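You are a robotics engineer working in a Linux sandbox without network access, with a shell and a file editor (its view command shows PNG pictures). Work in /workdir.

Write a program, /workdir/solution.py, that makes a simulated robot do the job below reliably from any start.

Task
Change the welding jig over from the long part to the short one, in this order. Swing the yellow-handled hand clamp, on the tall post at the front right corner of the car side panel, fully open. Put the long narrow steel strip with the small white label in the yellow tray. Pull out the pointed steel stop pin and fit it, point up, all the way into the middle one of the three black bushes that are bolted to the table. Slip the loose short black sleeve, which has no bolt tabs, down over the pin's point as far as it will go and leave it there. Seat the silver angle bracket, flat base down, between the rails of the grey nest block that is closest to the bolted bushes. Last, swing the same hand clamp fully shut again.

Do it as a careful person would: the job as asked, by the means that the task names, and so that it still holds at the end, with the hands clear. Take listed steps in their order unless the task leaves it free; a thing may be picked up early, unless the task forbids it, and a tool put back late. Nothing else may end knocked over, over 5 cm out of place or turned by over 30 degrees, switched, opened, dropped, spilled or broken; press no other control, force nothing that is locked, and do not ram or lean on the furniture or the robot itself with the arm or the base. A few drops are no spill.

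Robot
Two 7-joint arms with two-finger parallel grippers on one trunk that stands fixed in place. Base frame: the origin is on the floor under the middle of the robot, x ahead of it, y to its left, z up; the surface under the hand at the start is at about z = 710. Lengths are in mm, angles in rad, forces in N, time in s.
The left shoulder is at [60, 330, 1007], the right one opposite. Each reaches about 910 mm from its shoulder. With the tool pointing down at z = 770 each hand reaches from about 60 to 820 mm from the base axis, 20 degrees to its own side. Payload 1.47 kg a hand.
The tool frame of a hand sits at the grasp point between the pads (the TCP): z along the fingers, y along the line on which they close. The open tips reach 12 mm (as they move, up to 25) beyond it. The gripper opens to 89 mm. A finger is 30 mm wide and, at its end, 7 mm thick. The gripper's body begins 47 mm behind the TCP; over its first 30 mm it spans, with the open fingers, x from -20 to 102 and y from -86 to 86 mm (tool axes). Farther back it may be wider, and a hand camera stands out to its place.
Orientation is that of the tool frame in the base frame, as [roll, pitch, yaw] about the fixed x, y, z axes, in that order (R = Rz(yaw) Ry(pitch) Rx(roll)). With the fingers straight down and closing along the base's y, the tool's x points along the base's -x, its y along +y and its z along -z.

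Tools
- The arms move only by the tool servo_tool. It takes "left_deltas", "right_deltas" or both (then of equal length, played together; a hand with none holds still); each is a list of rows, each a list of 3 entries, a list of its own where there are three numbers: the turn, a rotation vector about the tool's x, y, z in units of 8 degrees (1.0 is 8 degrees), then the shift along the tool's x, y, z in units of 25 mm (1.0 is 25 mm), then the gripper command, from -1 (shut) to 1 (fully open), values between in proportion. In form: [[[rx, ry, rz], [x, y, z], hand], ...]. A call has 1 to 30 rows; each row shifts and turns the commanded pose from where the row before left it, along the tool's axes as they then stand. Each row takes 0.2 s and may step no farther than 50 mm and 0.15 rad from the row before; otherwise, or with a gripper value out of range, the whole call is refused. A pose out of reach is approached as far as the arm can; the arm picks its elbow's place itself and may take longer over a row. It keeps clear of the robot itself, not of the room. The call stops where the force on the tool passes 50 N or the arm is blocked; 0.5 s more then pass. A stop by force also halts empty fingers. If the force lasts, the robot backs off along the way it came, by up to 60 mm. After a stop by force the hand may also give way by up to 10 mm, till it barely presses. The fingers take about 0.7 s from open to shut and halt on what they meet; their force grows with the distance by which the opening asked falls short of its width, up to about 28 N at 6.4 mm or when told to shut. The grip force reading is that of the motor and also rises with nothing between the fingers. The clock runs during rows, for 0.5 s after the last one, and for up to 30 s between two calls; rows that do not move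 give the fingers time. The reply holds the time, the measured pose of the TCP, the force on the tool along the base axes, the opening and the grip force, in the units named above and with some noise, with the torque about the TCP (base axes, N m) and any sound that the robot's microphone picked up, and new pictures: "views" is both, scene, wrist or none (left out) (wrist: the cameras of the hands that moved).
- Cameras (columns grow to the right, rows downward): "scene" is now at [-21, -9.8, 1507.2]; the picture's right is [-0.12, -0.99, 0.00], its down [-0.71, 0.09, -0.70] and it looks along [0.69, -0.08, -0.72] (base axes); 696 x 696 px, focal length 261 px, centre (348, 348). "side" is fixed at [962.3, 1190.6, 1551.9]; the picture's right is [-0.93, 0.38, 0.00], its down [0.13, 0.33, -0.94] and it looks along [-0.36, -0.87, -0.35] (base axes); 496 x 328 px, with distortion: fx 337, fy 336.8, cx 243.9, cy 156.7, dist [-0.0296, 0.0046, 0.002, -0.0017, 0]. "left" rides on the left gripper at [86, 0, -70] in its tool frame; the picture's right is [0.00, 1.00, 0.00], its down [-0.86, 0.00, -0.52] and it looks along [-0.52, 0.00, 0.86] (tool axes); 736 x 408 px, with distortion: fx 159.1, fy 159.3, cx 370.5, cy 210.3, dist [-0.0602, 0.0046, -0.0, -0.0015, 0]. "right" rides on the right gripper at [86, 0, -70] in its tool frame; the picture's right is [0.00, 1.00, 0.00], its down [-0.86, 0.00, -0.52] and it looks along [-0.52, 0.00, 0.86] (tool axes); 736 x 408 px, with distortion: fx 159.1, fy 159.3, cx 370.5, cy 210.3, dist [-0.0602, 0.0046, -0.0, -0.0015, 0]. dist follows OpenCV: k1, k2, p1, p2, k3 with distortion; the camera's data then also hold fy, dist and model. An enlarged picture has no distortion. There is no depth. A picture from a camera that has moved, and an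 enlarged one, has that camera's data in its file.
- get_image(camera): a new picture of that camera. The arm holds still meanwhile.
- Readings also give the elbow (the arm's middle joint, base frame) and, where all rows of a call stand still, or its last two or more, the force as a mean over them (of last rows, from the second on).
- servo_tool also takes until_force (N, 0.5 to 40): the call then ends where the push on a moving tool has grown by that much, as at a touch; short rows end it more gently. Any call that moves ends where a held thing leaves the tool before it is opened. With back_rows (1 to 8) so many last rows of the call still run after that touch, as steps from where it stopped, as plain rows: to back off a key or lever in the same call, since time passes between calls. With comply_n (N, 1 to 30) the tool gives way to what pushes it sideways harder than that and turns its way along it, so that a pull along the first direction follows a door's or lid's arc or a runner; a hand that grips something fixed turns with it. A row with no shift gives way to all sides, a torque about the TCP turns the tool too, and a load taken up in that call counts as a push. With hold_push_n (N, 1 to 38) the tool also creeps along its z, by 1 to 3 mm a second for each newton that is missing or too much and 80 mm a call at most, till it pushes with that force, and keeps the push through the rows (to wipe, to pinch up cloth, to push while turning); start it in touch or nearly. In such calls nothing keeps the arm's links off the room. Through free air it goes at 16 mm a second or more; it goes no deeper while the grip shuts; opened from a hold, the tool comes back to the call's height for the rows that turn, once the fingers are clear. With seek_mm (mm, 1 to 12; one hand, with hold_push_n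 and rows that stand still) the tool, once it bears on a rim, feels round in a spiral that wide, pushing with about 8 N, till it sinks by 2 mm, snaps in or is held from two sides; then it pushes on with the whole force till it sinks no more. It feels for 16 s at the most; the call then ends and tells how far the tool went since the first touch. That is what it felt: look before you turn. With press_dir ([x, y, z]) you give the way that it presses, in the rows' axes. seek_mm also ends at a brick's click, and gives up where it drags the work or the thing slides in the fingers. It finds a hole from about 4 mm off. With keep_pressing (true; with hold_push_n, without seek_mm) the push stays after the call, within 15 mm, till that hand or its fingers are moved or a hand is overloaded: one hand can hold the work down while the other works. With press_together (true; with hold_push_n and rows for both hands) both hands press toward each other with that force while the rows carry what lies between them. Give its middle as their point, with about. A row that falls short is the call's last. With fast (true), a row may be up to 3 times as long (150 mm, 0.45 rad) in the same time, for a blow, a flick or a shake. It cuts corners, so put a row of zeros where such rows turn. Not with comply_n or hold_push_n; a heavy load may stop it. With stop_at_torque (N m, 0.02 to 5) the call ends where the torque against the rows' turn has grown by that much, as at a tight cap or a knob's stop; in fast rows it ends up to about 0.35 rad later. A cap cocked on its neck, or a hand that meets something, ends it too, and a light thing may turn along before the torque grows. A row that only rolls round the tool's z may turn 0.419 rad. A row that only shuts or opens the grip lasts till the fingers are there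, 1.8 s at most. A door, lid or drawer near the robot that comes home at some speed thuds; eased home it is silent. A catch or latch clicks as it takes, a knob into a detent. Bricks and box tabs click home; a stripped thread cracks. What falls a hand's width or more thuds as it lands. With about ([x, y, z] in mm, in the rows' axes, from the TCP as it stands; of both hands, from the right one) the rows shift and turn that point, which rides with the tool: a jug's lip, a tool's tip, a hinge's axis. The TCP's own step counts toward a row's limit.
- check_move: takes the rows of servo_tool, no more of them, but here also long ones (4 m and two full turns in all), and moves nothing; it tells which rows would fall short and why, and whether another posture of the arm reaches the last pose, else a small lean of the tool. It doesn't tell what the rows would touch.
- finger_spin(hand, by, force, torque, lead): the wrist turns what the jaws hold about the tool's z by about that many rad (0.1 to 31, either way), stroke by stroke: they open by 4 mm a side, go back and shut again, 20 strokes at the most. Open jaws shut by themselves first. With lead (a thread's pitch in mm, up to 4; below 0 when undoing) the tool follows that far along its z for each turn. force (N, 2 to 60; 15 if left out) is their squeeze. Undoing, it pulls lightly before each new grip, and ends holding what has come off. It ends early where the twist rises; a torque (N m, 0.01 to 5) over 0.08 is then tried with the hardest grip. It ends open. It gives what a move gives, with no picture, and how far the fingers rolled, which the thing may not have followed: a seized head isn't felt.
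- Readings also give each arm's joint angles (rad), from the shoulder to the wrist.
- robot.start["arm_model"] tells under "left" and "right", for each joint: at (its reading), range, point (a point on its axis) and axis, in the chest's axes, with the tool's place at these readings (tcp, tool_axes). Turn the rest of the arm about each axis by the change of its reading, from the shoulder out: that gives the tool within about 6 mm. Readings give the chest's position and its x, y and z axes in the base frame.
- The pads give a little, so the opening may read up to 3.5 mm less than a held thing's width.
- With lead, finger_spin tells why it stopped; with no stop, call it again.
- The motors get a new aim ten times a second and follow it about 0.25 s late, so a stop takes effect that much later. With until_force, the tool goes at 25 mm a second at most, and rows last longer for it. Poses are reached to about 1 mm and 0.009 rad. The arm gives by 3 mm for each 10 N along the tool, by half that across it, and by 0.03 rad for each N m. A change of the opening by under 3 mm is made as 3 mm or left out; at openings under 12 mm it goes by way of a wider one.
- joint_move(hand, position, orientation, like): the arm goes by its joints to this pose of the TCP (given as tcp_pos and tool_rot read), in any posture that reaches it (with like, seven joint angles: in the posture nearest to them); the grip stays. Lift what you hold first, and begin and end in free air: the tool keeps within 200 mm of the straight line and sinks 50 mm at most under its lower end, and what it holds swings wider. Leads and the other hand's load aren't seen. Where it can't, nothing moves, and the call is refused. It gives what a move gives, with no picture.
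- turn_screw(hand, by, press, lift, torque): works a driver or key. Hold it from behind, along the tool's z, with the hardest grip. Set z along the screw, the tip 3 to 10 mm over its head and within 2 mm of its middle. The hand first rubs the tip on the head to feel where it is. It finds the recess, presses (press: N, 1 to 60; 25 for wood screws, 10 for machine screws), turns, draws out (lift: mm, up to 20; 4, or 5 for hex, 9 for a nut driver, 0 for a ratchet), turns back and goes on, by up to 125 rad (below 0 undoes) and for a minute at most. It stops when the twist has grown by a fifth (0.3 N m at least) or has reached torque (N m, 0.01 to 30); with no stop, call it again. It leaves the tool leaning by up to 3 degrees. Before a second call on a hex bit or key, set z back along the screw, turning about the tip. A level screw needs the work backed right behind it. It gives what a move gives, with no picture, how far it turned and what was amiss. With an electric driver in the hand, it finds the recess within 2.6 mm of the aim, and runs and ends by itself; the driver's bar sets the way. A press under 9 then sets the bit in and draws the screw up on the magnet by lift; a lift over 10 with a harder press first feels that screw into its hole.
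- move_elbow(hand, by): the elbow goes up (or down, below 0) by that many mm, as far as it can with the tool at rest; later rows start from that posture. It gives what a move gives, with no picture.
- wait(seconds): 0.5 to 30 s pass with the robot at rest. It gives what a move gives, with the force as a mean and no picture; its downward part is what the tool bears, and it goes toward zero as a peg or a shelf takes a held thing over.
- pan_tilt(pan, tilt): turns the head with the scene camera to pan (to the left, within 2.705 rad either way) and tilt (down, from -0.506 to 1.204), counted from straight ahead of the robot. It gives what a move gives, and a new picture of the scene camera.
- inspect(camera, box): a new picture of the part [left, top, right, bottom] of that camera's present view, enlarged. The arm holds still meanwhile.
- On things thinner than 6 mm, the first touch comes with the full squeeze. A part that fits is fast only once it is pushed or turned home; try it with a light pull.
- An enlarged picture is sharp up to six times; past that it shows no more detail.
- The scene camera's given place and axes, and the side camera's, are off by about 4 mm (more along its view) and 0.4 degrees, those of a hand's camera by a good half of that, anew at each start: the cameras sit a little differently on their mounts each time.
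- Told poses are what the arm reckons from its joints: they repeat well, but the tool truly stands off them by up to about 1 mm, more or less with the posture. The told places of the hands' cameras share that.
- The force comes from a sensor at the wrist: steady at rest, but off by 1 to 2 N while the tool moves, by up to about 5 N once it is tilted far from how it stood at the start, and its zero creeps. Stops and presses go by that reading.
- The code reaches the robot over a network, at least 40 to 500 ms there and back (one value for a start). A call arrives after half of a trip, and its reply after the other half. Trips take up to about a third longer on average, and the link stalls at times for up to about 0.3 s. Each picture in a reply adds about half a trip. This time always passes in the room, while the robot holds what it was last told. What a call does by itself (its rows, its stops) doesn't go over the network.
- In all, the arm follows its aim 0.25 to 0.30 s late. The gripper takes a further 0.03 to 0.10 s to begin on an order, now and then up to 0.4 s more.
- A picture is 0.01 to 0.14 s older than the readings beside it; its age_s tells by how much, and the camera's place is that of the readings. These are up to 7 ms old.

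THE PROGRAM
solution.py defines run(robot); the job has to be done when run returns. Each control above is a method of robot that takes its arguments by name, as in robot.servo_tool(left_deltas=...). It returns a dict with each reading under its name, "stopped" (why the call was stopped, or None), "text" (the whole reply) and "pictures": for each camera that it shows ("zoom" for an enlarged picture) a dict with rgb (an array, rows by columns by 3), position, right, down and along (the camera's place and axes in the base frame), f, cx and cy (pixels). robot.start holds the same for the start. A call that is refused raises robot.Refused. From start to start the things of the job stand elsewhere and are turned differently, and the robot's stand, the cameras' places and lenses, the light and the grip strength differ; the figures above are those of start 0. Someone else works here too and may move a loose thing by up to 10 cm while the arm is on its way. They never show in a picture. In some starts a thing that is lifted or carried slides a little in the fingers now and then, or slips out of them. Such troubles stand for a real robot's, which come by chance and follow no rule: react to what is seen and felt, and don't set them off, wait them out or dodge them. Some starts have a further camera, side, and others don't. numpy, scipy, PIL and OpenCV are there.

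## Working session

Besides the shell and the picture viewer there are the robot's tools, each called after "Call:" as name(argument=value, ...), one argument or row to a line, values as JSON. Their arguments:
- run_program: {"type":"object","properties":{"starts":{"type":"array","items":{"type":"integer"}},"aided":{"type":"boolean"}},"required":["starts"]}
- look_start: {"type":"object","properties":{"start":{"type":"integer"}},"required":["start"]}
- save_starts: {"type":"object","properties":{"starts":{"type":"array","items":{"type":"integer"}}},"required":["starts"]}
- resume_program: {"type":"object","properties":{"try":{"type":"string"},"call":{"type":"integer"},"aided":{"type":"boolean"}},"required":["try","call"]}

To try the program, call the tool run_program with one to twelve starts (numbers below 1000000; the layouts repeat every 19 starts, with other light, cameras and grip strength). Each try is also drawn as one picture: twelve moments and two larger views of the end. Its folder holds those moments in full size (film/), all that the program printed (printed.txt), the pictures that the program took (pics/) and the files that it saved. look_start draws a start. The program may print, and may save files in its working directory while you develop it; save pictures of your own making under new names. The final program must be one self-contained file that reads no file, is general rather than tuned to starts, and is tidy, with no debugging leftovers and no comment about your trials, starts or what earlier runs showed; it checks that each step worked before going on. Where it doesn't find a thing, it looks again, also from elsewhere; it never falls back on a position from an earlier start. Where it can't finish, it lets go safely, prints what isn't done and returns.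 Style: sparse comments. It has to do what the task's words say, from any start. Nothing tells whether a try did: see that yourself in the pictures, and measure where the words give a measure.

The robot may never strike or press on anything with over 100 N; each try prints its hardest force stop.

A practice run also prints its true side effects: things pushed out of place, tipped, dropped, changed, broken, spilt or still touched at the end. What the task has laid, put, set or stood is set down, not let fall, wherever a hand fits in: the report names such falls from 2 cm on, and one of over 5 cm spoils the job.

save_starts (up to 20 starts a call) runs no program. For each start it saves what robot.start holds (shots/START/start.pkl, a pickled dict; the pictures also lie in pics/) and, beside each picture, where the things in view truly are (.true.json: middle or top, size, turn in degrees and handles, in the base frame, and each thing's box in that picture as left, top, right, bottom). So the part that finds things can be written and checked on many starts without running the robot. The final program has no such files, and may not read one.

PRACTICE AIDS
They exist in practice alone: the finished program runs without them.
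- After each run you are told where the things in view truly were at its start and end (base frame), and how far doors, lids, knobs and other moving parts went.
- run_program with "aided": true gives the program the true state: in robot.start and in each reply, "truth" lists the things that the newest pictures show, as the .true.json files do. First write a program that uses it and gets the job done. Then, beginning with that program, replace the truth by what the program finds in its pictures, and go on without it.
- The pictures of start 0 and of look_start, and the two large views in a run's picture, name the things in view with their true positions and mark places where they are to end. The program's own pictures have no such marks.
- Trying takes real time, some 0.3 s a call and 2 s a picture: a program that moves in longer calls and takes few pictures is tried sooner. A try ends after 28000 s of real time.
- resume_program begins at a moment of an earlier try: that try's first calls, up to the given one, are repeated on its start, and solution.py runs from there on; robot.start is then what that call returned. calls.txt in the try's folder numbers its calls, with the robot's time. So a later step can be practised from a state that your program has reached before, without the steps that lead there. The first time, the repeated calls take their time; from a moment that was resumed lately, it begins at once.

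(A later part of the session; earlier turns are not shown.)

```bash
cd /workdir; python3 -c "
import json,glob,pickle
T={}
for s in range(19):
    d={}
    for f in glob.glob(f'shots/{s}/pics/*.true.json'):
        for t in json.load(open(f))['things']:
            t.pop('box',None); d[t['name']]=t
    T[s]=d
names=sorted({n for d in T.values() for n in d})
for n in names:
    print(n)
    for s in range(19):
        t=T[s].get(n)
        if t: print('  ',s,{k:v for k,v in t.items() if k not in('name','moves')})
for s in range(19):
    st=pickle.load(open(f'shots/{s}/start.pkl','rb'))
    print(s,list(st['pictures']),st['left_tcp_pos'],st['right_tcp_pos'],st['chest position'],st['head pan, tilt'],st['pictures']['scene']['position'],st['pictures']['scene']['f'],st['pictures']['left']['f'],st['pictures']['right']['f'],st['pictures']['left']['rgb'].shape)
"
```

```text
front right hand clamp
   0 {'centre': [773.0, -68.0, 1195.0], 'handles': [[747.0, -71.0, 1310.0]], 'axis': [0.09, -1.0, 0.0], 'pivot': [701.0, -75.0, 1175.0], 'now': -0.0, 'shut_open': [0.0, 75.0]}
   1 {'centre': [773.0, -68.0, 1195.0], 'handles': [[747.0, -71.0, 1310.0]], 'axis': [0.09, -1.0, 0.0], 'pivot': [701.0, -75.0, 1175.0], 'now': -0.0, 'shut_open': [0.0, 75.0]}
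   2 {'centre': [773.0, -68.0, 1195.0], 'handles': [[747.0, -71.0, 1310.0]], 'axis': [0.09, -1.0, 0.0], 'pivot': [701.0, -75.0, 1175.0], 'now': -0.0, 'shut_open': [0.0, 75.0]}
   3 {'centre': [773.0, -68.0, 1195.0], 'handles': [[747.0, -71.0, 1310.0]], 'axis': [0.09, -1.0, 0.0], 'pivot': [701.0, -75.0, 1175.0], 'now': -0.0, 'shut_open': [0.0, 75.0]}
   4 {'centre': [823.0, -118.0, 1195.0], 'handles': [[797.0, -121.0, 1310.0]], 'axis': [0.09, -1.0, 0.0], 'pivot': [751.0, -125.0, 1175.0], 'now': -0.0, 'shut_open': [0.0, 75.0]}
   5 {'centre': [773.0, -68.0, 1195.0], 'handles': [[747.0, -71.0, 1310.0]], 'axis': [0.09, -1.0, 0.0], 'pivot': [701.0, -75.0, 1175.0], 'now': -0.0, 'shut_open': [0.0, 75.0]}
   6 {'centre': [823.0, -118.0, 1195.0], 'handles': [[797.0, -121.0, 1310.0]], 'axis': [0.09, -1.0, 0.0], 'pivot': [751.0, -125.0, 1175.0], 'now': -0.0, 'shut_open': [0.0, 75.0]}
   7 {'centre': [823.0, -118.0, 1195.0], 'handles': [[797.0, -121.0, 1310.0]], 'axis': [0.09, -1.0, 0.0], 'pivot': [751.0, -125.0, 1175.0], 'now': -0.0, 'shut_open': [0.0, 75.0]}
   8 {'centre': [773.0, -118.0, 1195.0], 'handles': [[747.0, -121.0, 1310.0]], 'axis': [0.09, -1.0, 0.0], 'pivot': [701.0, -125.0, 1175.0], 'now': -0.0, 'shut_open': [0.0, 75.0]}
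   9 {'centre': [773.0, -68.0, 1195.0], 'handles': [[747.0, -71.0, 1310.0]], 'axis': [0.09, -1.0, 0.0], 'pivot': [701.0, -75.0, 1175.0], 'now': -0.0, 'shut_open': [0.0, 75.0]}
   10 {'centre': [773.0, -68.0, 1195.0], 'handles': [[747.0, -71.0, 1310.0]], 'axis': [0.09, -1.0, 0.0], 'pivot': [701.0, -75.0, 1175.0], 'now': -0.0, 'shut_open': [0.0, 75.0]}
   11 {'centre': [773.0, -68.0, 1195.0], 'handles': [[747.0, -71.0, 1310.0]], 'axis': [0.09, -1.0, 0.0], 'pivot': [701.0, -75.0, 1175.0], 'now': -0.0, 'shut_open': [0.0, 75.0]}
   12 {'centre': [873.0, -68.0, 1195.0], 'handles': [[847.0, -71.0, 1310.0]], 'axis': [0.09, -1.0, 0.0], 'pivot': [801.0, -75.0, 1175.0], 'now': -0.0, 'shut_open': [0.0, 75.0]}
   13 {'centre': [773.0, -68.0, 1195.0], 'handles': [[747.0, -71.0, 1310.0]], 'axis': [0.09, -1.0, 0.0], 'pivot': [701.0, -75.0, 1175.0], 'now': -0.0, 'shut_open': [0.0, 75.0]}
   14 {'centre': [773.0, -68.0, 1195.0], 'handles': [[747.0, -71.0, 1310.0]], 'axis': [0.09, -1.0, 0.0], 'pivot': [701.0, -75.0, 1175.0], 'now': -0.0, 'shut_open': [0.0, 75.0]}
   15 {'centre': [773.0, -68.0, 1195.0], 'handles': [[747.0, -71.0, 1310.0]], 'axis': [0.09, -1.0, 0.0], 'pivot': [701.0, -75.0, 1175.0], 'now': -0.0, 'shut_open': [0.0, 75.0]}
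   16 {'centre': [773.0, -68.0, 1195.0], 'handles': [[747.0, -71.0, 1310.0]], 'axis': [0.09, -1.0, 0.0], 'pivot': [701.0, -75.0, 1175.0], 'now': -0.0, 'shut_open': [0.0, 75.0]}
   17 {'centre': [773.0, -118.0, 1195.0], 'handles': [[747.0, -121.0, 1310.0]], 'axis': [0.09, -1.0, 0.0], 'pivot': [701.0, -125.0, 1175.0], 'now': -0.0, 'shut_open': [0.0, 75.0]}
   18 {'centre': [773.0, -18.0, 1195.0], 'handles': [[747.0, -21.0, 1310.0]], 'axis': [0.09, -1.0, 0.0], 'pivot': [701.0, -25.0, 1175.0], 'now': -0.0, 'shut_open': [0.0, 75.0]}
gusset bracket
   0 {'centre': [407.0, 262.0, 728.0], 'size': [80.0, 50.0, 36.0], 'yaw': 117.0, 'tilt': 0, 'foot_top_z': [710.0, 746.0]}
   1 {'centre': [427.0, 169.0, 728.0], 'size': [80.0, 50.0, 36.0], 'yaw': 79.0, 'tilt': 0, 'foot_top_z': [710.0, 746.0]}
   2 {'centre': [401.0, 363.0, 728.0], 'size': [80.0, 50.0, 36.0], 'yaw': -118.0, 'tilt': 0, 'foot_top_z': [710.0, 746.0]}
   3 {'centre': [363.0, 229.0, 728.0], 'size': [80.0, 50.0, 36.0], 'yaw': -18.0, 'tilt': 0, 'foot_top_z': [710.0, 746.0]}
   4 {'centre': [422.0, 133.0, 728.0], 'size': [80.0, 50.0, 36.0], 'yaw': -150.0, 'tilt': 0, 'foot_top_z': [710.0, 746.0]}
   5 {'centre': [342.0, 223.0, 728.0], 'size': [80.0, 50.0, 36.0], 'yaw': -72.0, 'tilt': 0, 'foot_top_z': [710.0, 746.0]}
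   6 {'centre': [471.0, 236.0, 728.0], 'size': [80.0, 50.0, 36.0], 'yaw': 128.0, 'tilt': 0, 'foot_top_z': [710.0, 746.0]}
   7 {'centre': [394.0, 211.0, 728.0], 'size': [80.0, 50.0, 36.0], 'yaw': -142.0, 'tilt': 0, 'foot_top_z': [710.0, 746.0]}
   8 {'centre': [404.0, 229.0, 728.0], 'size': [80.0, 50.0, 36.0], 'yaw': 150.0, 'tilt': 0, 'foot_top_z': [710.0, 746.0]}
   9 {'centre': [351.0, 327.0, 728.0], 'size': [80.0, 50.0, 36.0], 'yaw': -180.0, 'tilt': 0, 'foot_top_z': [710.0, 746.0]}
   10 {'centre': [386.0, 235.0, 728.0], 'size': [80.0, 50.0, 36.0], 'yaw': 61.0, 'tilt': 0, 'foot_top_z': [710.0, 746.0]}
   11 {'centre': [362.0, 323.0, 728.0], 'size': [80.0, 50.0, 36.0], 'yaw': 90.0, 'tilt': 0, 'foot_top_z': [710.0, 746.0]}
   12 {'centre': [499.0, 222.0, 728.0], 'size': [80.0, 50.0, 36.0], 'yaw': -76.0, 'tilt': 0, 'foot_top_z': [710.0, 746.0]}
   13 {'centre': [417.0, 123.0, 728.0], 'size': [80.0, 50.0, 36.0], 'yaw': 96.0, 'tilt': 0, 'foot_top_z': [710.0, 746.0]}
   14 {'centre': [380.0, 215.0, 728.0], 'size': [80.0, 50.0, 36.0], 'yaw': -102.0, 'tilt': 0, 'foot_top_z': [710.0, 746.0]}
   15 {'centre': [370.0, 289.0, 728.0], 'size': [80.0, 50.0, 36.0], 'yaw': 149.0, 'tilt': 0, 'foot_top_z': [710.0, 746.0]}
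   16 {'centre': [366.0, 199.0, 728.0], 'size': [80.0, 50.0, 36.0], 'yaw': -144.0, 'tilt': 0, 'foot_top_z': [710.0, 746.0]}
   17 {'centre': [391.0, 179.0, 728.0], 'size': [80.0, 50.0, 36.0], 'yaw': -151.0, 'tilt': 0, 'foot_top_z': [710.0, 746.0]}
   18 {'centre': [380.0, 429.0, 728.0], 'size': [80.0, 50.0, 36.0], 'yaw': 67.0, 'tilt': 0, 'foot_top_z': [710.0, 746.0]}
locating pin
   0 {'centre': [530.0, -280.0, 750.0], 'size': [26.0, 26.0, 80.0], 'yaw': -90.0, 'tilt': 0, 'foot_top_z': [710.0, 790.0]}
   1 {'centre': [530.0, -280.0, 750.0], 'size': [26.0, 26.0, 80.0], 'yaw': -90.0, 'tilt': 0, 'foot_top_z': [710.0, 790.0]}
   2 {'centre': [530.0, -280.0, 750.0], 'size': [26.0, 26.0, 80.0], 'yaw': -90.0, 'tilt': 0, 'foot_top_z': [710.0, 790.0]}
   3 {'centre': [530.0, -280.0, 750.0], 'size': [26.0, 26.0, 80.0], 'yaw': -90.0, 'tilt': 0, 'foot_top_z': [710.0, 790.0]}
   4 {'centre': [580.0, -330.0, 750.0], 'size': [26.0, 26.0, 80.0], 'yaw': -90.0, 'tilt': 0, 'foot_top_z': [710.0, 790.0]}
   5 {'centre': [530.0, -280.0, 750.0], 'size': [26.0, 26.0, 80.0], 'yaw': -90.0, 'tilt': 0, 'foot_top_z': [710.0, 790.0]}
   6 {'centre': [580.0, -330.0, 750.0], 'size': [26.0, 26.0, 80.0], 'yaw': -90.0, 'tilt': 0, 'foot_top_z': [710.0, 790.0]}
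   7 {'centre': [580.0, -330.0, 750.0], 'size': [26.0, 26.0, 80.0], 'yaw': -90.0, 'tilt': 0, 'foot_top_z': [710.0, 790.0]}
   8 {'centre': [530.0, -330.0, 750.0], 'size': [26.0, 26.0, 80.0], 'yaw': -90.0, 'tilt': 0, 'foot_top_z': [710.0, 790.0]}
   9 {'centre': [530.0, -280.0, 750.0], 'size': [26.0, 26.0, 80.0], 'yaw': -90.0, 'tilt': 0, 'foot_top_z': [710.0, 790.0]}
   10 {'centre': [530.0, -280.0, 750.0], 'size': [26.0, 26.0, 80.0], 'yaw': -90.0, 'tilt': 0, 'foot_top_z': [710.0, 790.0]}
   11 {'centre': [530.0, -280.0, 750.0], 'size': [26.0, 26.0, 80.0], 'yaw': -90.0, 'tilt': 0, 'foot_top_z': [710.0, 790.0]}
   12 {'centre': [630.0, -280.0, 750.0], 'size': [26.0, 26.0, 80.0], 'yaw': -90.0, 'tilt': 0, 'foot_top_z': [710.0, 790.0]}
   13 {'centre': [530.0, -280.0, 750.0], 'size': [26.0, 26.0, 80.0], 'yaw': -90.0, 'tilt': 0, 'foot_top_z': [710.0, 790.0]}
   14 {'centre': [530.0, -280.0, 750.0], 'size': [26.0, 26.0, 80.0], 'yaw': -90.0, 'tilt': 0, 'foot_top_z': [710.0, 790.0]}
   15 {'centre': [530.0, -280.0, 750.0], 'size': [26.0, 26.0, 80.0], 'yaw': -90.0, 'tilt': 0, 'foot_top_z': [710.0, 790.0]}
   16 {'centre': [530.0, -280.0, 750.0], 'size': [26.0, 26.0, 80.0], 'yaw': -90.0, 'tilt': 0, 'foot_top_z': [710.0, 790.0]}
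   17 {'centre': [530.0, -330.0, 750.0], 'size': [26.0, 26.0, 80.0], 'yaw': -90.0, 'tilt': 0, 'foot_top_z': [710.0, 790.0]}
   18 {'centre': [530.0, -230.0, 750.0], 'size': [26.0, 26.0, 80.0], 'yaw': -90.0, 'tilt': 0, 'foot_top_z': [710.0, 790.0]}
middle pin bush
   0 {'top': [530.0, 100.0, 710.0], 'size': [17.0, 17.0], 'yaw': -90.0}
   1 {'top': [530.0, 100.0, 710.0], 'size': [17.0, 17.0], 'yaw': -90.0}
   2 {'top': [530.0, 100.0, 710.0], 'size': [17.0, 17.0], 'yaw': -90.0}
   3 {'top': [530.0, 100.0, 710.0], 'size': [17.0, 17.0], 'yaw': -90.0}
   4 {'top': [580.0, 50.0, 710.0], 'size': [17.0, 17.0], 'yaw': -90.0}
   5 {'top': [530.0, 100.0, 710.0], 'size': [17.0, 17.0], 'yaw': -90.0}
   6 {'top': [580.0, 50.0, 710.0], 'size': [17.0, 17.0], 'yaw': -90.0}
   7 {'top': [580.0, 50.0, 710.0], 'size': [17.0, 17.0], 'yaw': -90.0}
   8 {'top': [530.0, 50.0, 710.0], 'size': [17.0, 17.0], 'yaw': -90.0}
   9 {'top': [530.0, 100.0, 710.0], 'size': [17.0, 17.0], 'yaw': -90.0}
   10 {'top': [530.0, 100.0, 710.0], 'size': [17.0, 17.0], 'yaw': -90.0}
   11 {'top': [530.0, 100.0, 710.0], 'size': [17.0, 17.0], 'yaw': -90.0}
   12 {'top': [630.0, 100.0, 710.0], 'size': [17.0, 17.0], 'yaw': -90.0}
   13 {'top': [530.0, 100.0, 710.0], 'size': [17.0, 17.0], 'yaw': -90.0}
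   14 {'top': [530.0, 100.0, 710.0], 'size': [17.0, 17.0], 'yaw': -90.0}
   15 {'top': [530.0, 100.0, 710.0], 'size': [17.0, 17.0], 'yaw': -90.0}
   16 {'top': [530.0, 100.0, 710.0], 'size': [17.0, 17.0], 'yaw': -90.0}
   17 {'top': [530.0, 50.0, 710.0], 'size': [17.0, 17.0], 'yaw': -90.0}
   18 {'top': [530.0, 150.0, 710.0], 'size': [17.0, 17.0], 'yaw': -90.0}
pin tray
   0 {'centre': [324.0, -143.0, 727.0], 'size': [152.0, 200.0, 35.0], 'yaw': -69.0, 'tilt': 0, 'foot_top_z': [710.0, 745.0]}
   1 {'centre': [301.0, -146.0, 727.0], 'size': [152.0, 200.0, 35.0], 'yaw': 101.0, 'tilt': 0, 'foot_top_z': [710.0, 745.0]}
   2 {'centre': [331.0, -234.0, 727.0], 'size': [152.0, 200.0, 35.0], 'yaw': 166.0, 'tilt': 0, 'foot_top_z': [710.0, 745.0]}
   3 {'centre': [437.0, -78.0, 727.0], 'size': [152.0, 200.0, 35.0], 'yaw': 83.0, 'tilt': 0, 'foot_top_z': [710.0, 745.0]}
   4 {'centre': [350.0, -125.0, 727.0], 'size': [152.0, 200.0, 35.0], 'yaw': -158.0, 'tilt': 0, 'foot_top_z': [710.0, 745.0]}
   5 {'centre': [312.0, -152.0, 727.0], 'size': [152.0, 200.0, 35.0], 'yaw': 27.0, 'tilt': 0, 'foot_top_z': [710.0, 745.0]}
   6 {'centre': [310.0, 8.0, 727.0], 'size': [152.0, 200.0, 35.0], 'yaw': -179.0, 'tilt': 0, 'foot_top_z': [710.0, 745.0]}
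   7 {'centre': [316.0, -104.0, 727.0], 'size': [152.0, 200.0, 35.0], 'yaw': -8.0, 'tilt': 0, 'foot_top_z': [710.0, 745.0]}
   8 {'centre': [297.0, -322.0, 727.0], 'size': [152.0, 200.0, 35.0], 'yaw': -7.0, 'tilt': 0, 'foot_top_z': [710.0, 745.0]}
   9 {'centre': [379.0, -89.0, 727.0], 'size': [152.0, 200.0, 35.0], 'yaw': -3.0, 'tilt': 0, 'foot_top_z': [710.0, 745.0]}
   10 {'centre': [342.0, -248.0, 727.0], 'size': [152.0, 200.0, 35.0], 'yaw': -92.0, 'tilt': 0, 'foot_top_z': [710.0, 745.0]}
   11 {'centre': [306.0, -116.0, 727.0], 'size': [152.0, 200.0, 35.0], 'yaw': -153.0, 'tilt': 0, 'foot_top_z': [710.0, 745.0]}
   12 {'centre': [428.0, -231.0, 727.0], 'size': [152.0, 200.0, 35.0], 'yaw': 62.0, 'tilt': 0, 'foot_top_z': [710.0, 745.0]}
   13 {'centre': [387.0, -288.0, 727.0], 'size': [152.0, 200.0, 35.0], 'yaw': 179.0, 'tilt': 0, 'foot_top_z': [710.0, 745.0]}
   14 {'centre': [277.0, -233.0, 727.0], 'size': [152.0, 200.0, 35.0], 'yaw': 5.0, 'tilt': 0, 'foot_top_z': [710.0, 745.0]}
   15 {'centre': [305.0, -123.0, 727.0], 'size': [152.0, 200.0, 35.0], 'yaw': 158.0, 'tilt': 0, 'foot_top_z': [710.0, 745.0]}
   16 {'centre': [312.0, -274.0, 727.0], 'size': [152.0, 200.0, 35.0], 'yaw': -84.0, 'tilt': 0, 'foot_top_z': [710.0, 745.0]}
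   17 {'centre': [360.0, -308.0, 727.0], 'size': [152.0, 200.0, 35.0], 'yaw': 171.0, 'tilt': 0, 'foot_top_z': [710.0, 745.0]}
   18 {'centre': [294.0, -202.0, 727.0], 'size': [152.0, 200.0, 35.0], 'yaw': -85.0, 'tilt': 0, 'foot_top_z': [710.0, 745.0]}
right bracket nest
   0 {'top': [550.0, 340.0, 740.0], 'size': [82.0, 52.0], 'yaw': -90.0}
   1 {'top': [550.0, 340.0, 740.0], 'size': [82.0, 52.0], 'yaw': -90.0}
   2 {'top': [550.0, 340.0, 740.0], 'size': [82.0, 52.0], 'yaw': -90.0}
   3 {'top': [550.0, 340.0, 740.0], 'size': [82.0, 52.0], 'yaw': -90.0}
   4 {'top': [600.0, 290.0, 740.0], 'size': [82.0, 52.0], 'yaw': -90.0}
   5 {'top': [550.0, 340.0, 740.0], 'size': [82.0, 52.0], 'yaw': -90.0}
   6 {'top': [600.0, 290.0, 740.0], 'size': [82.0, 52.0], 'yaw': -90.0}
   7 {'top': [600.0, 290.0, 740.0], 'size': [82.0, 52.0], 'yaw': -90.0}
   8 {'top': [550.0, 290.0, 740.0], 'size': [82.0, 52.0], 'yaw': -90.0}
   9 {'top': [550.0, 340.0, 740.0], 'size': [82.0, 52.0], 'yaw': -90.0}
   10 {'top': [550.0, 340.0, 740.0], 'size': [82.0, 52.0], 'yaw': -90.0}
   11 {'top': [550.0, 340.0, 740.0], 'size': [82.0, 52.0], 'yaw': -90.0}
   12 {'top': [650.0, 340.0, 740.0], 'size': [82.0, 52.0], 'yaw': -90.0}
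   13 {'top': [550.0, 340.0, 740.0], 'size': [82.0, 52.0], 'yaw': -90.0}
   14 {'top': [550.0, 340.0, 740.0], 'size': [82.0, 52.0], 'yaw': -90.0}
   15 {'top': [550.0, 340.0, 740.0], 'size': [82.0, 52.0], 'yaw': -90.0}
   16 {'top': [550.0, 340.0, 740.0], 'size': [82.0, 52.0], 'yaw': -90.0}
   17 {'top': [550.0, 290.0, 740.0], 'size': [82.0, 52.0], 'yaw': -90.0}
   18 {'top': [550.0, 390.0, 740.0], 'size': [82.0, 52.0], 'yaw': -90.0}
spare bush
   0 {'centre': [408.0, 35.0, 725.0], 'size': [40.0, 40.0, 30.0], 'yaw': -128.0, 'tilt': 0, 'foot_top_z': [710.0, 740.0]}
   1 {'centre': [396.0, 65.0, 725.0], 'size': [40.0, 40.0, 30.0], 'yaw': 121.0, 'tilt': 0, 'foot_top_z': [710.0, 740.0]}
   2 {'centre': [386.0, 127.0, 725.0], 'size': [40.0, 40.0, 30.0], 'yaw': -113.0, 'tilt': 0, 'foot_top_z': [710.0, 740.0]}
   3 {'centre': [358.0, 130.0, 725.0], 'size': [40.0, 40.0, 30.0], 'yaw': -141.0, 'tilt': 0, 'foot_top_z': [710.0, 740.0]}
   4 {'centre': [450.0, 46.0, 725.0], 'size': [40.0, 40.0, 30.0], 'yaw': 37.0, 'tilt': 0, 'foot_top_z': [710.0, 740.0]}
   5 {'centre': [351.0, 33.0, 725.0], 'size': [40.0, 40.0, 30.0], 'yaw': 29.0, 'tilt': 0, 'foot_top_z': [710.0, 740.0]}
   6 {'centre': [446.0, 58.0, 725.0], 'size': [40.0, 40.0, 30.0], 'yaw': 41.0, 'tilt': 0, 'foot_top_z': [710.0, 740.0]}
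   7 {'centre': [378.0, 109.0, 725.0], 'size': [40.0, 40.0, 30.0], 'yaw': -70.0, 'tilt': 0, 'foot_top_z': [710.0, 740.0]}
   8 {'centre': [408.0, -2.0, 725.0], 'size': [40.0, 40.0, 30.0], 'yaw': 35.0, 'tilt': 0, 'foot_top_z': [710.0, 740.0]}
   9 {'centre': [368.0, 83.0, 725.0], 'size': [40.0, 40.0, 30.0], 'yaw': -89.0, 'tilt': 0, 'foot_top_z': [710.0, 740.0]}
   10 {'centre': [373.0, 50.0, 725.0], 'size': [40.0, 40.0, 30.0], 'yaw': -74.0, 'tilt': 0, 'foot_top_z': [710.0, 740.0]}
   11 {'centre': [368.0, 154.0, 725.0], 'size': [40.0, 40.0, 30.0], 'yaw': -11.0, 'tilt': 0, 'foot_top_z': [710.0, 740.0]}
   12 {'centre': [485.0, 66.0, 725.0], 'size': [40.0, 40.0, 30.0], 'yaw': 105.0, 'tilt': 0, 'foot_top_z': [710.0, 740.0]}
   13 {'centre': [396.0, 39.0, 725.0], 'size': [40.0, 40.0, 30.0], 'yaw': -54.0, 'tilt': 0, 'foot_top_z': [710.0, 740.0]}
   14 {'centre': [391.0, 40.0, 725.0], 'size': [40.0, 40.0, 30.0], 'yaw': 47.0, 'tilt': 0, 'foot_top_z': [710.0, 740.0]}
   15 {'centre': [387.0, 127.0, 725.0], 'size': [40.0, 40.0, 30.0], 'yaw': -110.0, 'tilt': 0, 'foot_top_z': [710.0, 740.0]}
   16 {'centre': [366.0, -17.0, 725.0], 'size': [40.0, 40.0, 30.0], 'yaw': 151.0, 'tilt': 0, 'foot_top_z': [710.0, 740.0]}
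   17 {'centre': [416.0, -91.0, 725.0], 'size': [40.0, 40.0, 30.0], 'yaw': -173.0, 'tilt': 0, 'foot_top_z': [710.0, 740.0]}
   18 {'centre': [363.0, 173.0, 725.0], 'size': [40.0, 40.0, 30.0], 'yaw': -82.0, 'tilt': 0, 'foot_top_z': [710.0, 740.0]}
test coupon
   0 {'centre': [555.0, 323.0, 760.0], 'size': [100.0, 32.0, 24.0], 'yaw': -90.0, 'tilt': 10, 'foot_top_z': [740.0, 780.0]}
   1 {'centre': [555.0, 323.0, 760.0], 'size': [100.0, 32.0, 24.0], 'yaw': -90.0, 'tilt': 10, 'foot_top_z': [740.0, 780.0]}
   2 {'centre': [555.0, 323.0, 760.0], 'size': [100.0, 32.0, 24.0], 'yaw': -90.0, 'tilt': 10, 'foot_top_z': [740.0, 780.0]}
   3 {'centre': [555.0, 323.0, 760.0], 'size': [100.0, 32.0, 24.0], 'yaw': -90.0, 'tilt': 10, 'foot_top_z': [740.0, 780.0]}
   4 {'centre': [605.0, 273.0, 760.0], 'size': [100.0, 32.0, 24.0], 'yaw': -90.0, 'tilt': 10, 'foot_top_z': [740.0, 780.0]}
   5 {'centre': [555.0, 323.0, 760.0], 'size': [100.0, 32.0, 24.0], 'yaw': -90.0, 'tilt': 10, 'foot_top_z': [740.0, 780.0]}
   6 {'centre': [605.0, 273.0, 760.0], 'size': [100.0, 32.0, 24.0], 'yaw': -90.0, 'tilt': 10, 'foot_top_z': [740.0, 780.0]}
   7 {'centre': [605.0, 273.0, 760.0], 'size': [100.0, 32.0, 24.0], 'yaw': -90.0, 'tilt': 10, 'foot_top_z': [740.0, 780.0]}
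   8 {'centre': [555.0, 273.0, 760.0], 'size': [100.0, 32.0, 24.0], 'yaw': -90.0, 'tilt': 10, 'foot_top_z': [740.0, 780.0]}
   9 {'centre': [555.0, 323.0, 760.0], 'size': [100.0, 32.0, 24.0], 'yaw': -90.0, 'tilt': 10, 'foot_top_z': [740.0, 780.0]}
   10 {'centre': [555.0, 323.0, 760.0], 'size': [100.0, 32.0, 24.0], 'yaw': -90.0, 'tilt': 10, 'foot_top_z': [740.0, 780.0]}
   11 {'centre': [555.0, 323.0, 760.0], 'size': [100.0, 32.0, 24.0], 'yaw': -90.0, 'tilt': 10, 'foot_top_z': [740.0, 780.0]}
   12 {'centre': [655.0, 323.0, 760.0], 'size': [100.0, 32.0, 24.0], 'yaw': -90.0, 'tilt': 10, 'foot_top_z': [740.0, 780.0]}
   13 {'centre': [555.0, 323.0, 760.0], 'size': [100.0, 32.0, 24.0], 'yaw': -90.0, 'tilt': 10, 'foot_top_z': [740.0, 780.0]}
   14 {'centre': [555.0, 323.0, 760.0], 'size': [100.0, 32.0, 24.0], 'yaw': -90.0, 'tilt': 10, 'foot_top_z': [740.0, 780.0]}
   15 {'centre': [555.0, 323.0, 760.0], 'size': [100.0, 32.0, 24.0], 'yaw': -90.0, 'tilt': 10, 'foot_top_z': [740.0, 780.0]}
   16 {'centre': [555.0, 323.0, 760.0], 'size': [100.0, 32.0, 24.0], 'yaw': -90.0, 'tilt': 10, 'foot_top_z': [740.0, 780.0]}
   17 {'centre': [555.0, 273.0, 760.0], 'size': [100.0, 32.0, 24.0], 'yaw': -90.0, 'tilt': 10, 'foot_top_z': [740.0, 780.0]}
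   18 {'centre': [555.0, 373.0, 760.0], 'size': [100.0, 32.0, 24.0], 'yaw': -90.0, 'tilt': 10, 'foot_top_z': [740.0, 780.0]}
0 ['scene', 'right', 'left', 'side'] [326.7, 329.9, 1228.8] [327.0, -329.9, 1229.4] [-0.1, 0.2, 1006.7] [-0.12, 0.798] [ -21.    -9.8 1507.2] 261.2 159.1 159.1 (408, 736, 3)
1 ['scene', 'right', 'left', 'side'] [326.9, 330.8, 1229.0] [327.1, -330.7, 1229.6] [0.1, -0.0, 1007.0] [0.016, 0.784] [-1.9700e+01  1.4000e+00  1.5083e+03] 313.2 159.1 159.1 (408, 736, 3)
2 ['scene', 'right', 'left', 'side'] [327.2, 330.5, 1229.4] [327.2, -330.7, 1229.5] [-0.2, 0.2, 1006.8] [0.035, 0.77] [ -19.2    2.9 1509.4] 294.7 159.1 159.1 (408, 736, 3)
3 ['scene', 'right', 'left', 'side'] [327.3, 330.2, 1229.3] [327.1, -330.3, 1229.3] [-0.1, 0.2, 1007.1] [0.105, 0.705] [ -16.8    8.9 1514.8] 336.9 159.1 159.1 (408, 736, 3)
4 ['scene', 'right', 'left', 'side'] [327.3, 330.4, 1229.3] [327.0, -329.8, 1229.7] [-0.0, -0.1, 1006.9] [-0.126, 0.756] [ -19.1  -10.5 1510.6] 318.0 159.1 159.1 (408, 736, 3)
5 ['scene', 'right', 'left', 'side'] [327.4, 330.8, 1229.7] [327.0, -330.1, 1229.7] [0.1, -0.2, 1007.1] [0.042, 0.785] [ -19.9    3.5 1508.1] 287.4 159.1 159.1 (408, 736, 3)
6 ['scene', 'right', 'left', 'side'] [327.0, 330.1, 1229.5] [327.0, -330.1, 1229.4] [0.2, -0.1, 1007.0] [0.017, 0.763] [-1.8700e+01  1.4000e+00  1.5101e+03] 357.1 159.1 159.1 (408, 736, 3)
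7 ['scene', 'right', 'left', 'side'] [327.2, 330.3, 1229.4] [327.1, -330.1, 1229.5] [0.0, 0.1, 1007.1] [-0.077, 0.773] [ -19.5   -6.3 1509.1] 339.1 159.1 159.1 (408, 736, 3)
8 ['scene', 'right', 'left', 'side'] [327.3, 330.7, 1229.4] [327.2, -330.1, 1229.2] [-0.0, 0.1, 1007.0] [-0.091, 0.73] [ -17.6   -7.7 1512.9] 269.0 159.1 159.1 (408, 736, 3)
9 ['scene', 'right', 'left', 'side'] [327.0, 330.0, 1229.7] [327.5, -329.9, 1229.3] [-0.0, 0.3, 1006.9] [0.021, 0.724] [ -17.2    1.7 1513.2] 359.2 159.1 159.1 (408, 736, 3)
10 ['scene', 'right', 'left', 'side'] [327.3, 330.4, 1229.8] [327.1, -330.6, 1229.0] [0.0, 0.1, 1006.9] [-0.082, 0.75] [ -18.5   -6.9 1511. ] 260.4 159.1 159.1 (408, 736, 3)
11 ['scene', 'right', 'left', 'side'] [327.1, 330.3, 1229.8] [326.6, -330.4, 1229.2] [0.2, 0.1, 1006.9] [-0.014, 0.808] [-2.0900e+01 -1.2000e+00  1.5063e+03] 273.6 159.1 159.1 (408, 736, 3)
12 ['scene', 'right', 'left', 'side'] [327.0, 330.4, 1229.2] [327.0, -329.9, 1229.1] [0.1, -0.1, 1007.1] [0.023, 0.71] [ -16.5    1.9 1514.5] 275.0 159.1 159.1 (408, 736, 3)
13 ['scene', 'right', 'left', 'side'] [327.1, 330.8, 1229.4] [326.9, -329.7, 1229.6] [0.0, -0.1, 1007.0] [-0.101, 0.73] [ -17.7   -8.6 1512.8] 319.2 159.1 159.1 (408, 736, 3)
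14 ['scene', 'right', 'left', 'side'] [327.2, 330.1, 1229.1] [327.4, -330.3, 1228.9] [0.2, -0.0, 1007.1] [-0.075, 0.759] [ -18.8   -6.3 1510.4] 326.4 159.1 159.1 (408, 736, 3)
15 ['scene', 'right', 'left', 'side'] [327.1, 330.1, 1229.7] [326.7, -329.6, 1229.9] [0.0, 0.0, 1006.9] [0.152, 0.799] [ -21.4   12.3 1507.1] 259.4 159.1 159.1 (408, 736, 3)
16 ['scene', 'right', 'left', 'side'] [327.2, 330.2, 1229.7] [327.2, -330.3, 1230.1] [0.0, -0.1, 1007.0] [-0.108, 0.742] [ -18.4   -9.1 1511.7] 277.2 159.1 159.1 (408, 736, 3)
17 ['scene', 'right', 'left', 'side'] [327.3, 330.5, 1229.5] [327.1, -330.2, 1229.3] [-0.3, 0.2, 1007.0] [-0.117, 0.744] [ -18.5   -9.8 1511.6] 321.6 159.1 159.1 (408, 736, 3)
18 ['scene', 'right', 'left', 'side'] [327.4, 330.6, 1229.8] [327.0, -330.4, 1229.1] [0.0, -0.0, 1007.0] [0.141, 0.82] [ -22.2   11.3 1505.4] 266.6 159.1 159.1 (408, 736, 3)
```

```bash
cd /workdir; mkdir -p v; python3 -c "
import cv2,numpy as np
ims=[]
for s in [0,1,2,3,4,5]:
    im=cv2.imread(f'shots/{s}/pics/000_scene.png')[130:530,50:550]
    ims.append(cv2.resize(im,None,fx=1.3,fy=1.3,interpolation=cv2.INTER_CUBIC))
cv2.imwrite('v/a.png',np.vstack([np.hstack(ims[:3]),np.hstack(ims[3:])]))
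"
```

```text
(no output)
```

View /workdir/v/a.png

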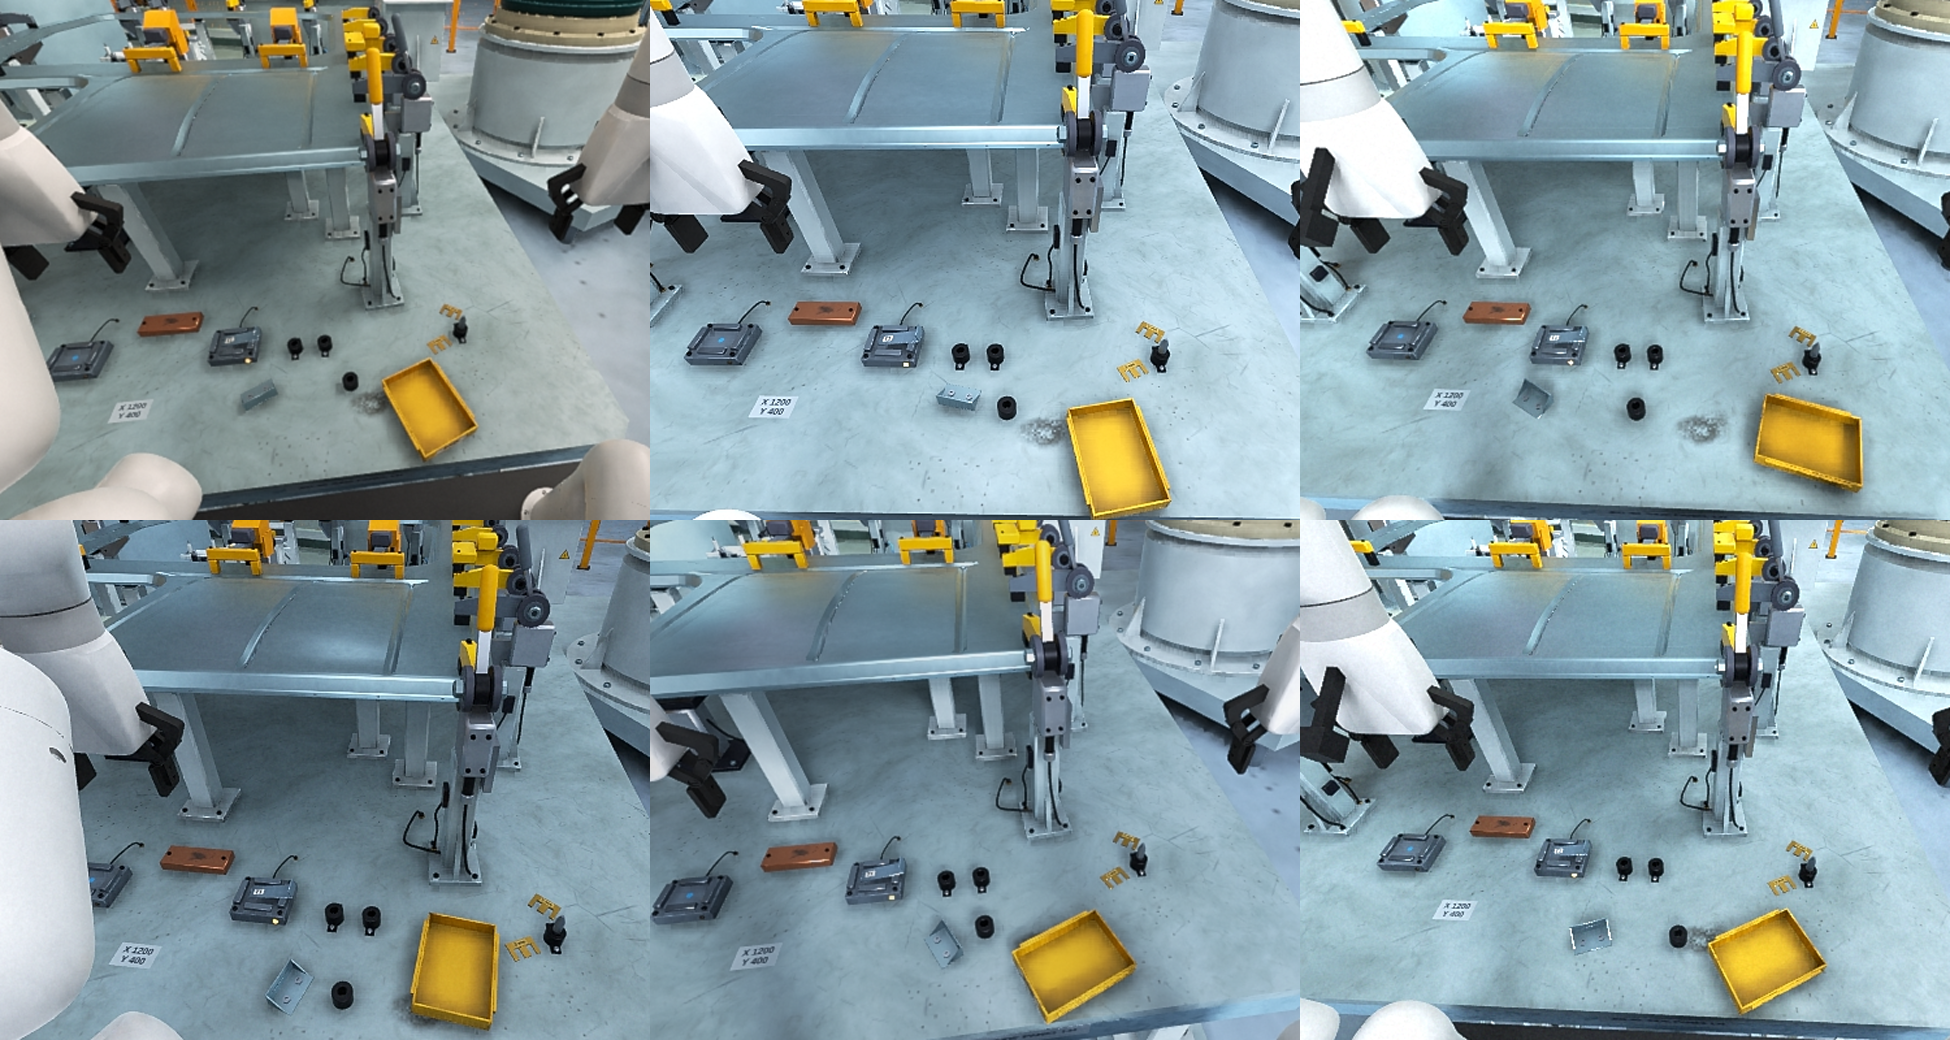

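```bash
cd /workdir; cat > solution.py <<'EOF'
import numpy as np
def proj(p, X):
    d = np.asarray(X, float) - p['position']
    z = d @ p['along']
    return p['cx'] + p['f'] * (d @ p['right']) / z, p['cy'] + p['f'] * (d @ p['down']) / z
def run(robot):
    import os
    print(os.getcwd(), os.listdir('.'), os.path.exists('/workdir'), [a for a in dir(robot) if not a.startswith('_')])
    p = robot.start['pictures']['scene']
    T = {t['name']: t for t in robot.start['truth']} if isinstance(robot.start['truth'], list) else None
    print(robot.start['truth'])
    for X, r in [((730,-70,1230),58),((550,340,750),30),((530,140,730),30),((530,-280,750),30),((407,262,728),30),((408,35,725),30),((324,-143,727),58),((550,200,730),116)]:
        u, v = proj(p, X)
        o = robot.inspect(camera='scene', box=[int(u-r), int(v-r), int(u+r), int(v+r)])
        z = o['pictures']['zoom']
        print({k: (v if k != 'rgb' else v.shape) for k, v in z.items()}, o.get('t'))
    print(o['text'])
    o = robot.inspect(camera='side', box=[110,70,210,170])
    z = o['pictures']['zoom']
    print({k: (v if k != 'rgb' else v.shape) for k, v in z.items()})
    o = robot.inspect(camera='left', box=[280,140,400,230])
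    z = o['pictures']['zoom']
    print({k: (v if k != 'rgb' else v.shape) for k, v in z.items()})
EOF
```

```text
(no output)
```

Call:
run_program(
  starts=[0],
  aided=true,
)

```text
start 0: the program ran to its end; ended at 5 s after 10 calls; force stops 0; side effects: none; picture: runs/002_start0/film.png
truly, at the start (base frame, mm): front right hand clamp middle [773.0, -68.0, 1195.0], turned to -0.0 degrees (shut 0.0, open 75.0); test coupon middle [555.0, 323.0, 760.0], turned -90.0 degrees; pin tray middle [324.0, -143.0, 727.0], turned -69.0 degrees; locating pin middle [530.0, -280.0, 750.0], turned -90.0 degrees; middle pin bush top [530.0, 100.0, 710.0], turned -90.0 degrees; spare bush middle [408.0, 35.0, 725.0], turned -128.0 degrees; gusset bracket middle [407.0, 262.0, 728.0], turned 117.0 degrees; right bracket nest top [550.0, 340.0, 740.0], turned -90.0 degrees
truly, at the end (base frame, mm): front right hand clamp middle [773.0, -68.0, 1195.0], turned to -0.0 degrees (shut 0.0, open 75.0); test coupon middle [555.0, 323.0, 760.0], turned -90.0 degrees; pin tray middle [324.0, -143.0, 727.0], turned -69.0 degrees; locating pin middle [530.0, -280.0, 750.0], turned -90.0 degrees; middle pin bush top [530.0, 100.0, 710.0], turned -90.0 degrees; spare bush middle [408.0, 35.0, 725.0], turned -128.0 degrees; gusset bracket middle [407.0, 262.0, 728.0], turned 117.0 degrees; right bracket nest top [550.0, 340.0, 740.0], turned -90.0 degrees
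truly, parts that move: front right hand clamp turns from 0 (shut) to 75 (open) degrees: -0 at the start, -0 to -0 on the way, -0 at the end
0.7152]), 'f': 1567.2, 'cx': 414.0, 'cy': 1098.0, 'age_s': 0.089, 'rgb': (696, 696, 3)} None
{'position': array([ -21. ,   -9.8, 1507.2]), 'right': array([-0.1193, -0.9929,  0.    ]), 'down': array([-0.7101,  0.0854, -0.6989]), 'along': array([ 0.6939, -0.0834, -0.7152]), 'f': 3029.9, 'cx': 1740.0, 'cy': -162.4, 'age_s': 0.096, 'rgb': (696, 696, 3)} None
{'position': array([ -21. ,   -9.8, 1507.2]), 'right': array([-0.1193, -0.9929,  0.    ]), 'down': array([-0.7101,  0.0853, -0.6989]), 'along': array([ 0.6939, -0.0834, -0.7152]), 'f': 3029.9, 'cx': 1055.6, 'cy': -185.6, 'age_s': 0.106, 'rgb': (696, 696, 3)} None
{'position': array([ -21. ,   -9.8, 1507.2]), 'right': array([-0.1193, -0.9929,  0.    ]), 'down': array([-0.7101,  0.0853, -0.6989]), 'along': array([ 0.6939, -0.0834, -0.7152]), 'f': 3029.9, 'cx': -290.0, 'cy': -11.6, 'age_s': 0.105, 'rgb': (696, 696, 3)} None
{'position': array([ -21. ,   -9.8, 1507.2]), 'right': array([-0.1193, -0.9929,  0.    ]), 'down': array([-0.7101,  0.0853, -0.6989]), 'along': array([ 0.6939, -0.0834, -0.7152]), 'f': 3029.9, 'cx': 1519.6, 'cy': -603.2, 'age_s': 0.095, 'rgb': (696, 696, 3)} None
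{'position': array([ -21. ,   -9.8, 1507.2]), 'right': array([-0.1193, -0.9929,  0.    ]), 'down': array([-0.7101,  0.0853, -0.6989]), 'along': array([ 0.6939, -0.0834, -0.7152]), 'f': 3029.9, 'cx': 696.0, 'cy': -522.0, 'age_s': 0.108, 'rgb': (696, 696, 3)} None
{'position': array([ -21. ,   -9.8, 1507.2]), 'right': array([-0.1193, -0.9929,  0.    ]), 'down': array([-0.7101,  0.0853, -0.6989]), 'along': array([ 0.6939, -0.0834, -0.7152]), 'f': 1567.2, 'cx': 174.0, 'cy': -210.0, 'age_s': 0.108, 'rgb': (696, 696, 3)} None
{'position': array([ -21. ,   -9.8, 1507.2]), 'right': array([-0.1193, -0.9929,  0.    ]), 'down': array([-0.7101,  0.0854, -0.6989]), 'along': array([ 0.6939, -0.0834, -0.7152]), 'f': 783.6, 'cx': 582.0, 'cy': 219.0, 'age_s': 0.081, 'rgb': (696, 696, 3)} None
3.00 times; it has an f, cx and cy of its own
{'position': array([ 962.3, 1190.6, 1551.9]), 'right': array([-0.925 ,  0.3799,  0.    ]), 'down': array([ 0.1337,  0.3255, -0.936 ]), 'along': array([-0.3556, -0.8659, -0.3519]), 'f': 1085.5, 'cx': 519.2, 'cy': 281.4, 'age_s': 0.098, 'rgb': (324, 496, 3)}
{'position': array([ 241.5,  330.5, 1300.1]), 'right': array([ 0.0018,  1.    , -0.0037]), 'down': array([8.572e-01, 4.000e-04, 5.149e-01]), 'along': array([ 0.5149, -0.0042, -0.8572]), 'f': 705.4, 'cx': 507.7, 'cy': 320.6, 'age_s': 0.079, 'rgb': (410, 736, 3)}
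```

```bash
cd /workdir; ls -R runs/002_start0 | head -60; head -c 2500 runs/002_start0/printed.txt; cat runs/002_start0/calls.txt; cat > mont.py <<'EOF'
import sys,cv2,numpy as np
def mont(files,out,cols=3,w=None):
    ims=[cv2.imread(f) if isinstance(f,str) else f for f in files]
    if w: ims=[cv2.resize(i,(w,int(i.shape[0]*w/i.shape[1])),interpolation=cv2.INTER_AREA) for i in ims]
    H=max(i.shape[0] for i in ims);W=max(i.shape[1] for i in ims)
    rows=(len(ims)+cols-1)//cols
    M=np.zeros((rows*H,cols*W,3),np.uint8)
    for k,i in enumerate(ims):
        M[k//cols*H:k//cols*H+i.shape[0],k%cols*W:k%cols*W+i.shape[1]]=i if i.ndim==3 else i[...,None]
    cv2.imwrite(out,M)
if __name__=='__main__':
    mont(sys.argv[3:],'v/a.png',int(sys.argv[1]),int(sys.argv[2]) or None)
EOF
python3 mont.py 3 560 $(ls runs/002_start0/pics/*zoom*.png | head -9)
```

```text
runs/002_start0:
calls.txt
film
film.png
pics
printed.txt
solution.py

runs/002_start0/film:
00_0s.png
01_0s.png
02_0s.png
03_0s.png
04_0s.png
05_0s.png
06_5s.png
07_5s.png
08_5s.png
09_5s.png
10_5s.png
11_5s.png

runs/002_start0/pics:
000_left.json
000_left.png
000_right.json
000_right.png
000_scene.json
000_scene.png
000_side.json
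000_side.png
001_zoom.json
001_zoom.png
002_zoom.json
002_zoom.png
003_zoom.json
003_zoom.png
004_zoom.json
004_zoom.png
005_zoom.json
005_zoom.png
006_zoom.json
006_zoom.png
007_zoom.json
007_zoom.png
008_zoom.json
008_zoom.png
009_zoom.json
009_zoom.png
010_zoom.json
010_zoom.png
/workdir/runs/002_start0 ['.link', 'solution.py', 'printed.txt', 'pics'] True ['Refused', 'start']
[{'name': 'front right hand clamp', 'centre': [773.0, -68.0, 1195.0], 'handles': [[747.0, -71.0, 1310.0]], 'moves': 'turns', 'axis': [0.09, -1.0, 0.0], 'pivot': [701.0, -75.0, 1175.0], 'now': -0.0, 'shut_open': [0.0, 75.0]}, {'name': 'test coupon', 'centre': [555.0, 323.0, 760.0], 'size': [100.0, 32.0, 24.0], 'yaw': -90.0, 'tilt': 10, 'foot_top_z': [740.0, 780.0]}, {'name': 'pin tray', 'centre': [324.0, -143.0, 727.0], 'size': [152.0, 200.0, 35.0], 'yaw': -69.0, 'tilt': 0, 'foot_top_z': [710.0, 745.0]}, {'name': 'locating pin', 'centre': [530.0, -280.0, 750.0], 'size': [26.0, 26.0, 80.0], 'yaw': -90.0, 'tilt': 0, 'foot_top_z': [710.0, 790.0]}, {'name': 'middle pin bush', 'top': [530.0, 100.0, 710.0], 'size': [17.0, 17.0], 'yaw': -90.0}, {'name': 'spare bush', 'centre': [408.0, 35.0, 725.0], 'size': [40.0, 40.0, 30.0], 'yaw': -128.0, 'tilt': 0, 'foot_top_z': [710.0, 740.0]}, {'name': 'gusset bracket', 'centre': [407.0, 262.0, 728.0], 'size': [80.0, 50.0, 36.0], 'yaw': 117.0, 'tilt': 0, 'foot_top_z': [710.0, 746.0]}, {'name': 'right bracket nest', 'top': [550.0, 340.0, 740.0], 'size': [82.0, 52.0], 'yaw': -90.0}]
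{'position': array([ -21. ,   -9.8, 1507.2]), 'right': array([-0.1193, -0.9929,  0.    ]), 'down': array([-0.7101,  0.0854, -0.6989]), 'along': array([ 0.6939, -0.0834, -0.7152]), 'f': 1567.2, 'cx': 414.0, 'cy': 1098.0, 'age_s': 0.089, 'rgb': (696, 696, 3)} None
{'position': array([ -21. ,   -9.8, 1507.2]), 'right': array([-0.1193, -0.9929,  0.    ]), 'down': array([-0.7101,  0.0854, -0.6989]), 'along': array([ 0.6939, -0.0834, -0.7152]), 'f': 3029.9, 'cx': 1740.0, 'cy': -162.4, 'age_s': 0.096, 'rgb': (696, 696, 3)} None
{'position': array([ -21. ,   -9.8, 1507.2]), 'right': array([-0.1193, -0.9929,  0.    ]), 'down': array([-0.7101,  0.0853, -0.6989]), 'along': array([ 0.6939, -0.0834, -0.7152]), 'f': 3029.9, 'cx': 1055.6, 'cy': -185.6, 'age_s': 0.106, 'rgb': (696, 696, 3)} None
{'position': array([ -21. ,   -9.8, 1507.2]), 'right': array([-0.1193, -0.9929,  0.    ]), 'down': array([-0.7101,  0.0853, -0.6989]), 'along': array([ 0.6939, -0.0834, -0.7152]), 'f': 3029.9, 'cx': -290.0, 'cy': -11.6, 'age_s': 0.105, 'rgb': (696, 696, 3)} None
{'position': array([ -21. ,   -9.8, 1507.2]), 'right': array([-0.1193, -0.9929,  0.    ]), 'down': array([-0.7101,  0.0853, -0.6989]), 'along': array([ 0.6939, -0.0834, -0.7152]), 'f': 3029.9, 'cx': 1519.6, 'cy': -603.1 0.2 s inspect
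2 0.7 s inspect
3 1.3 s inspect
4 1.8 s inspect
5 2.3 s inspect
6 2.8 s inspect
7 3.2 s inspect
8 3.8 s inspect
9 4.3 s inspect
10 4.7 s inspect
```

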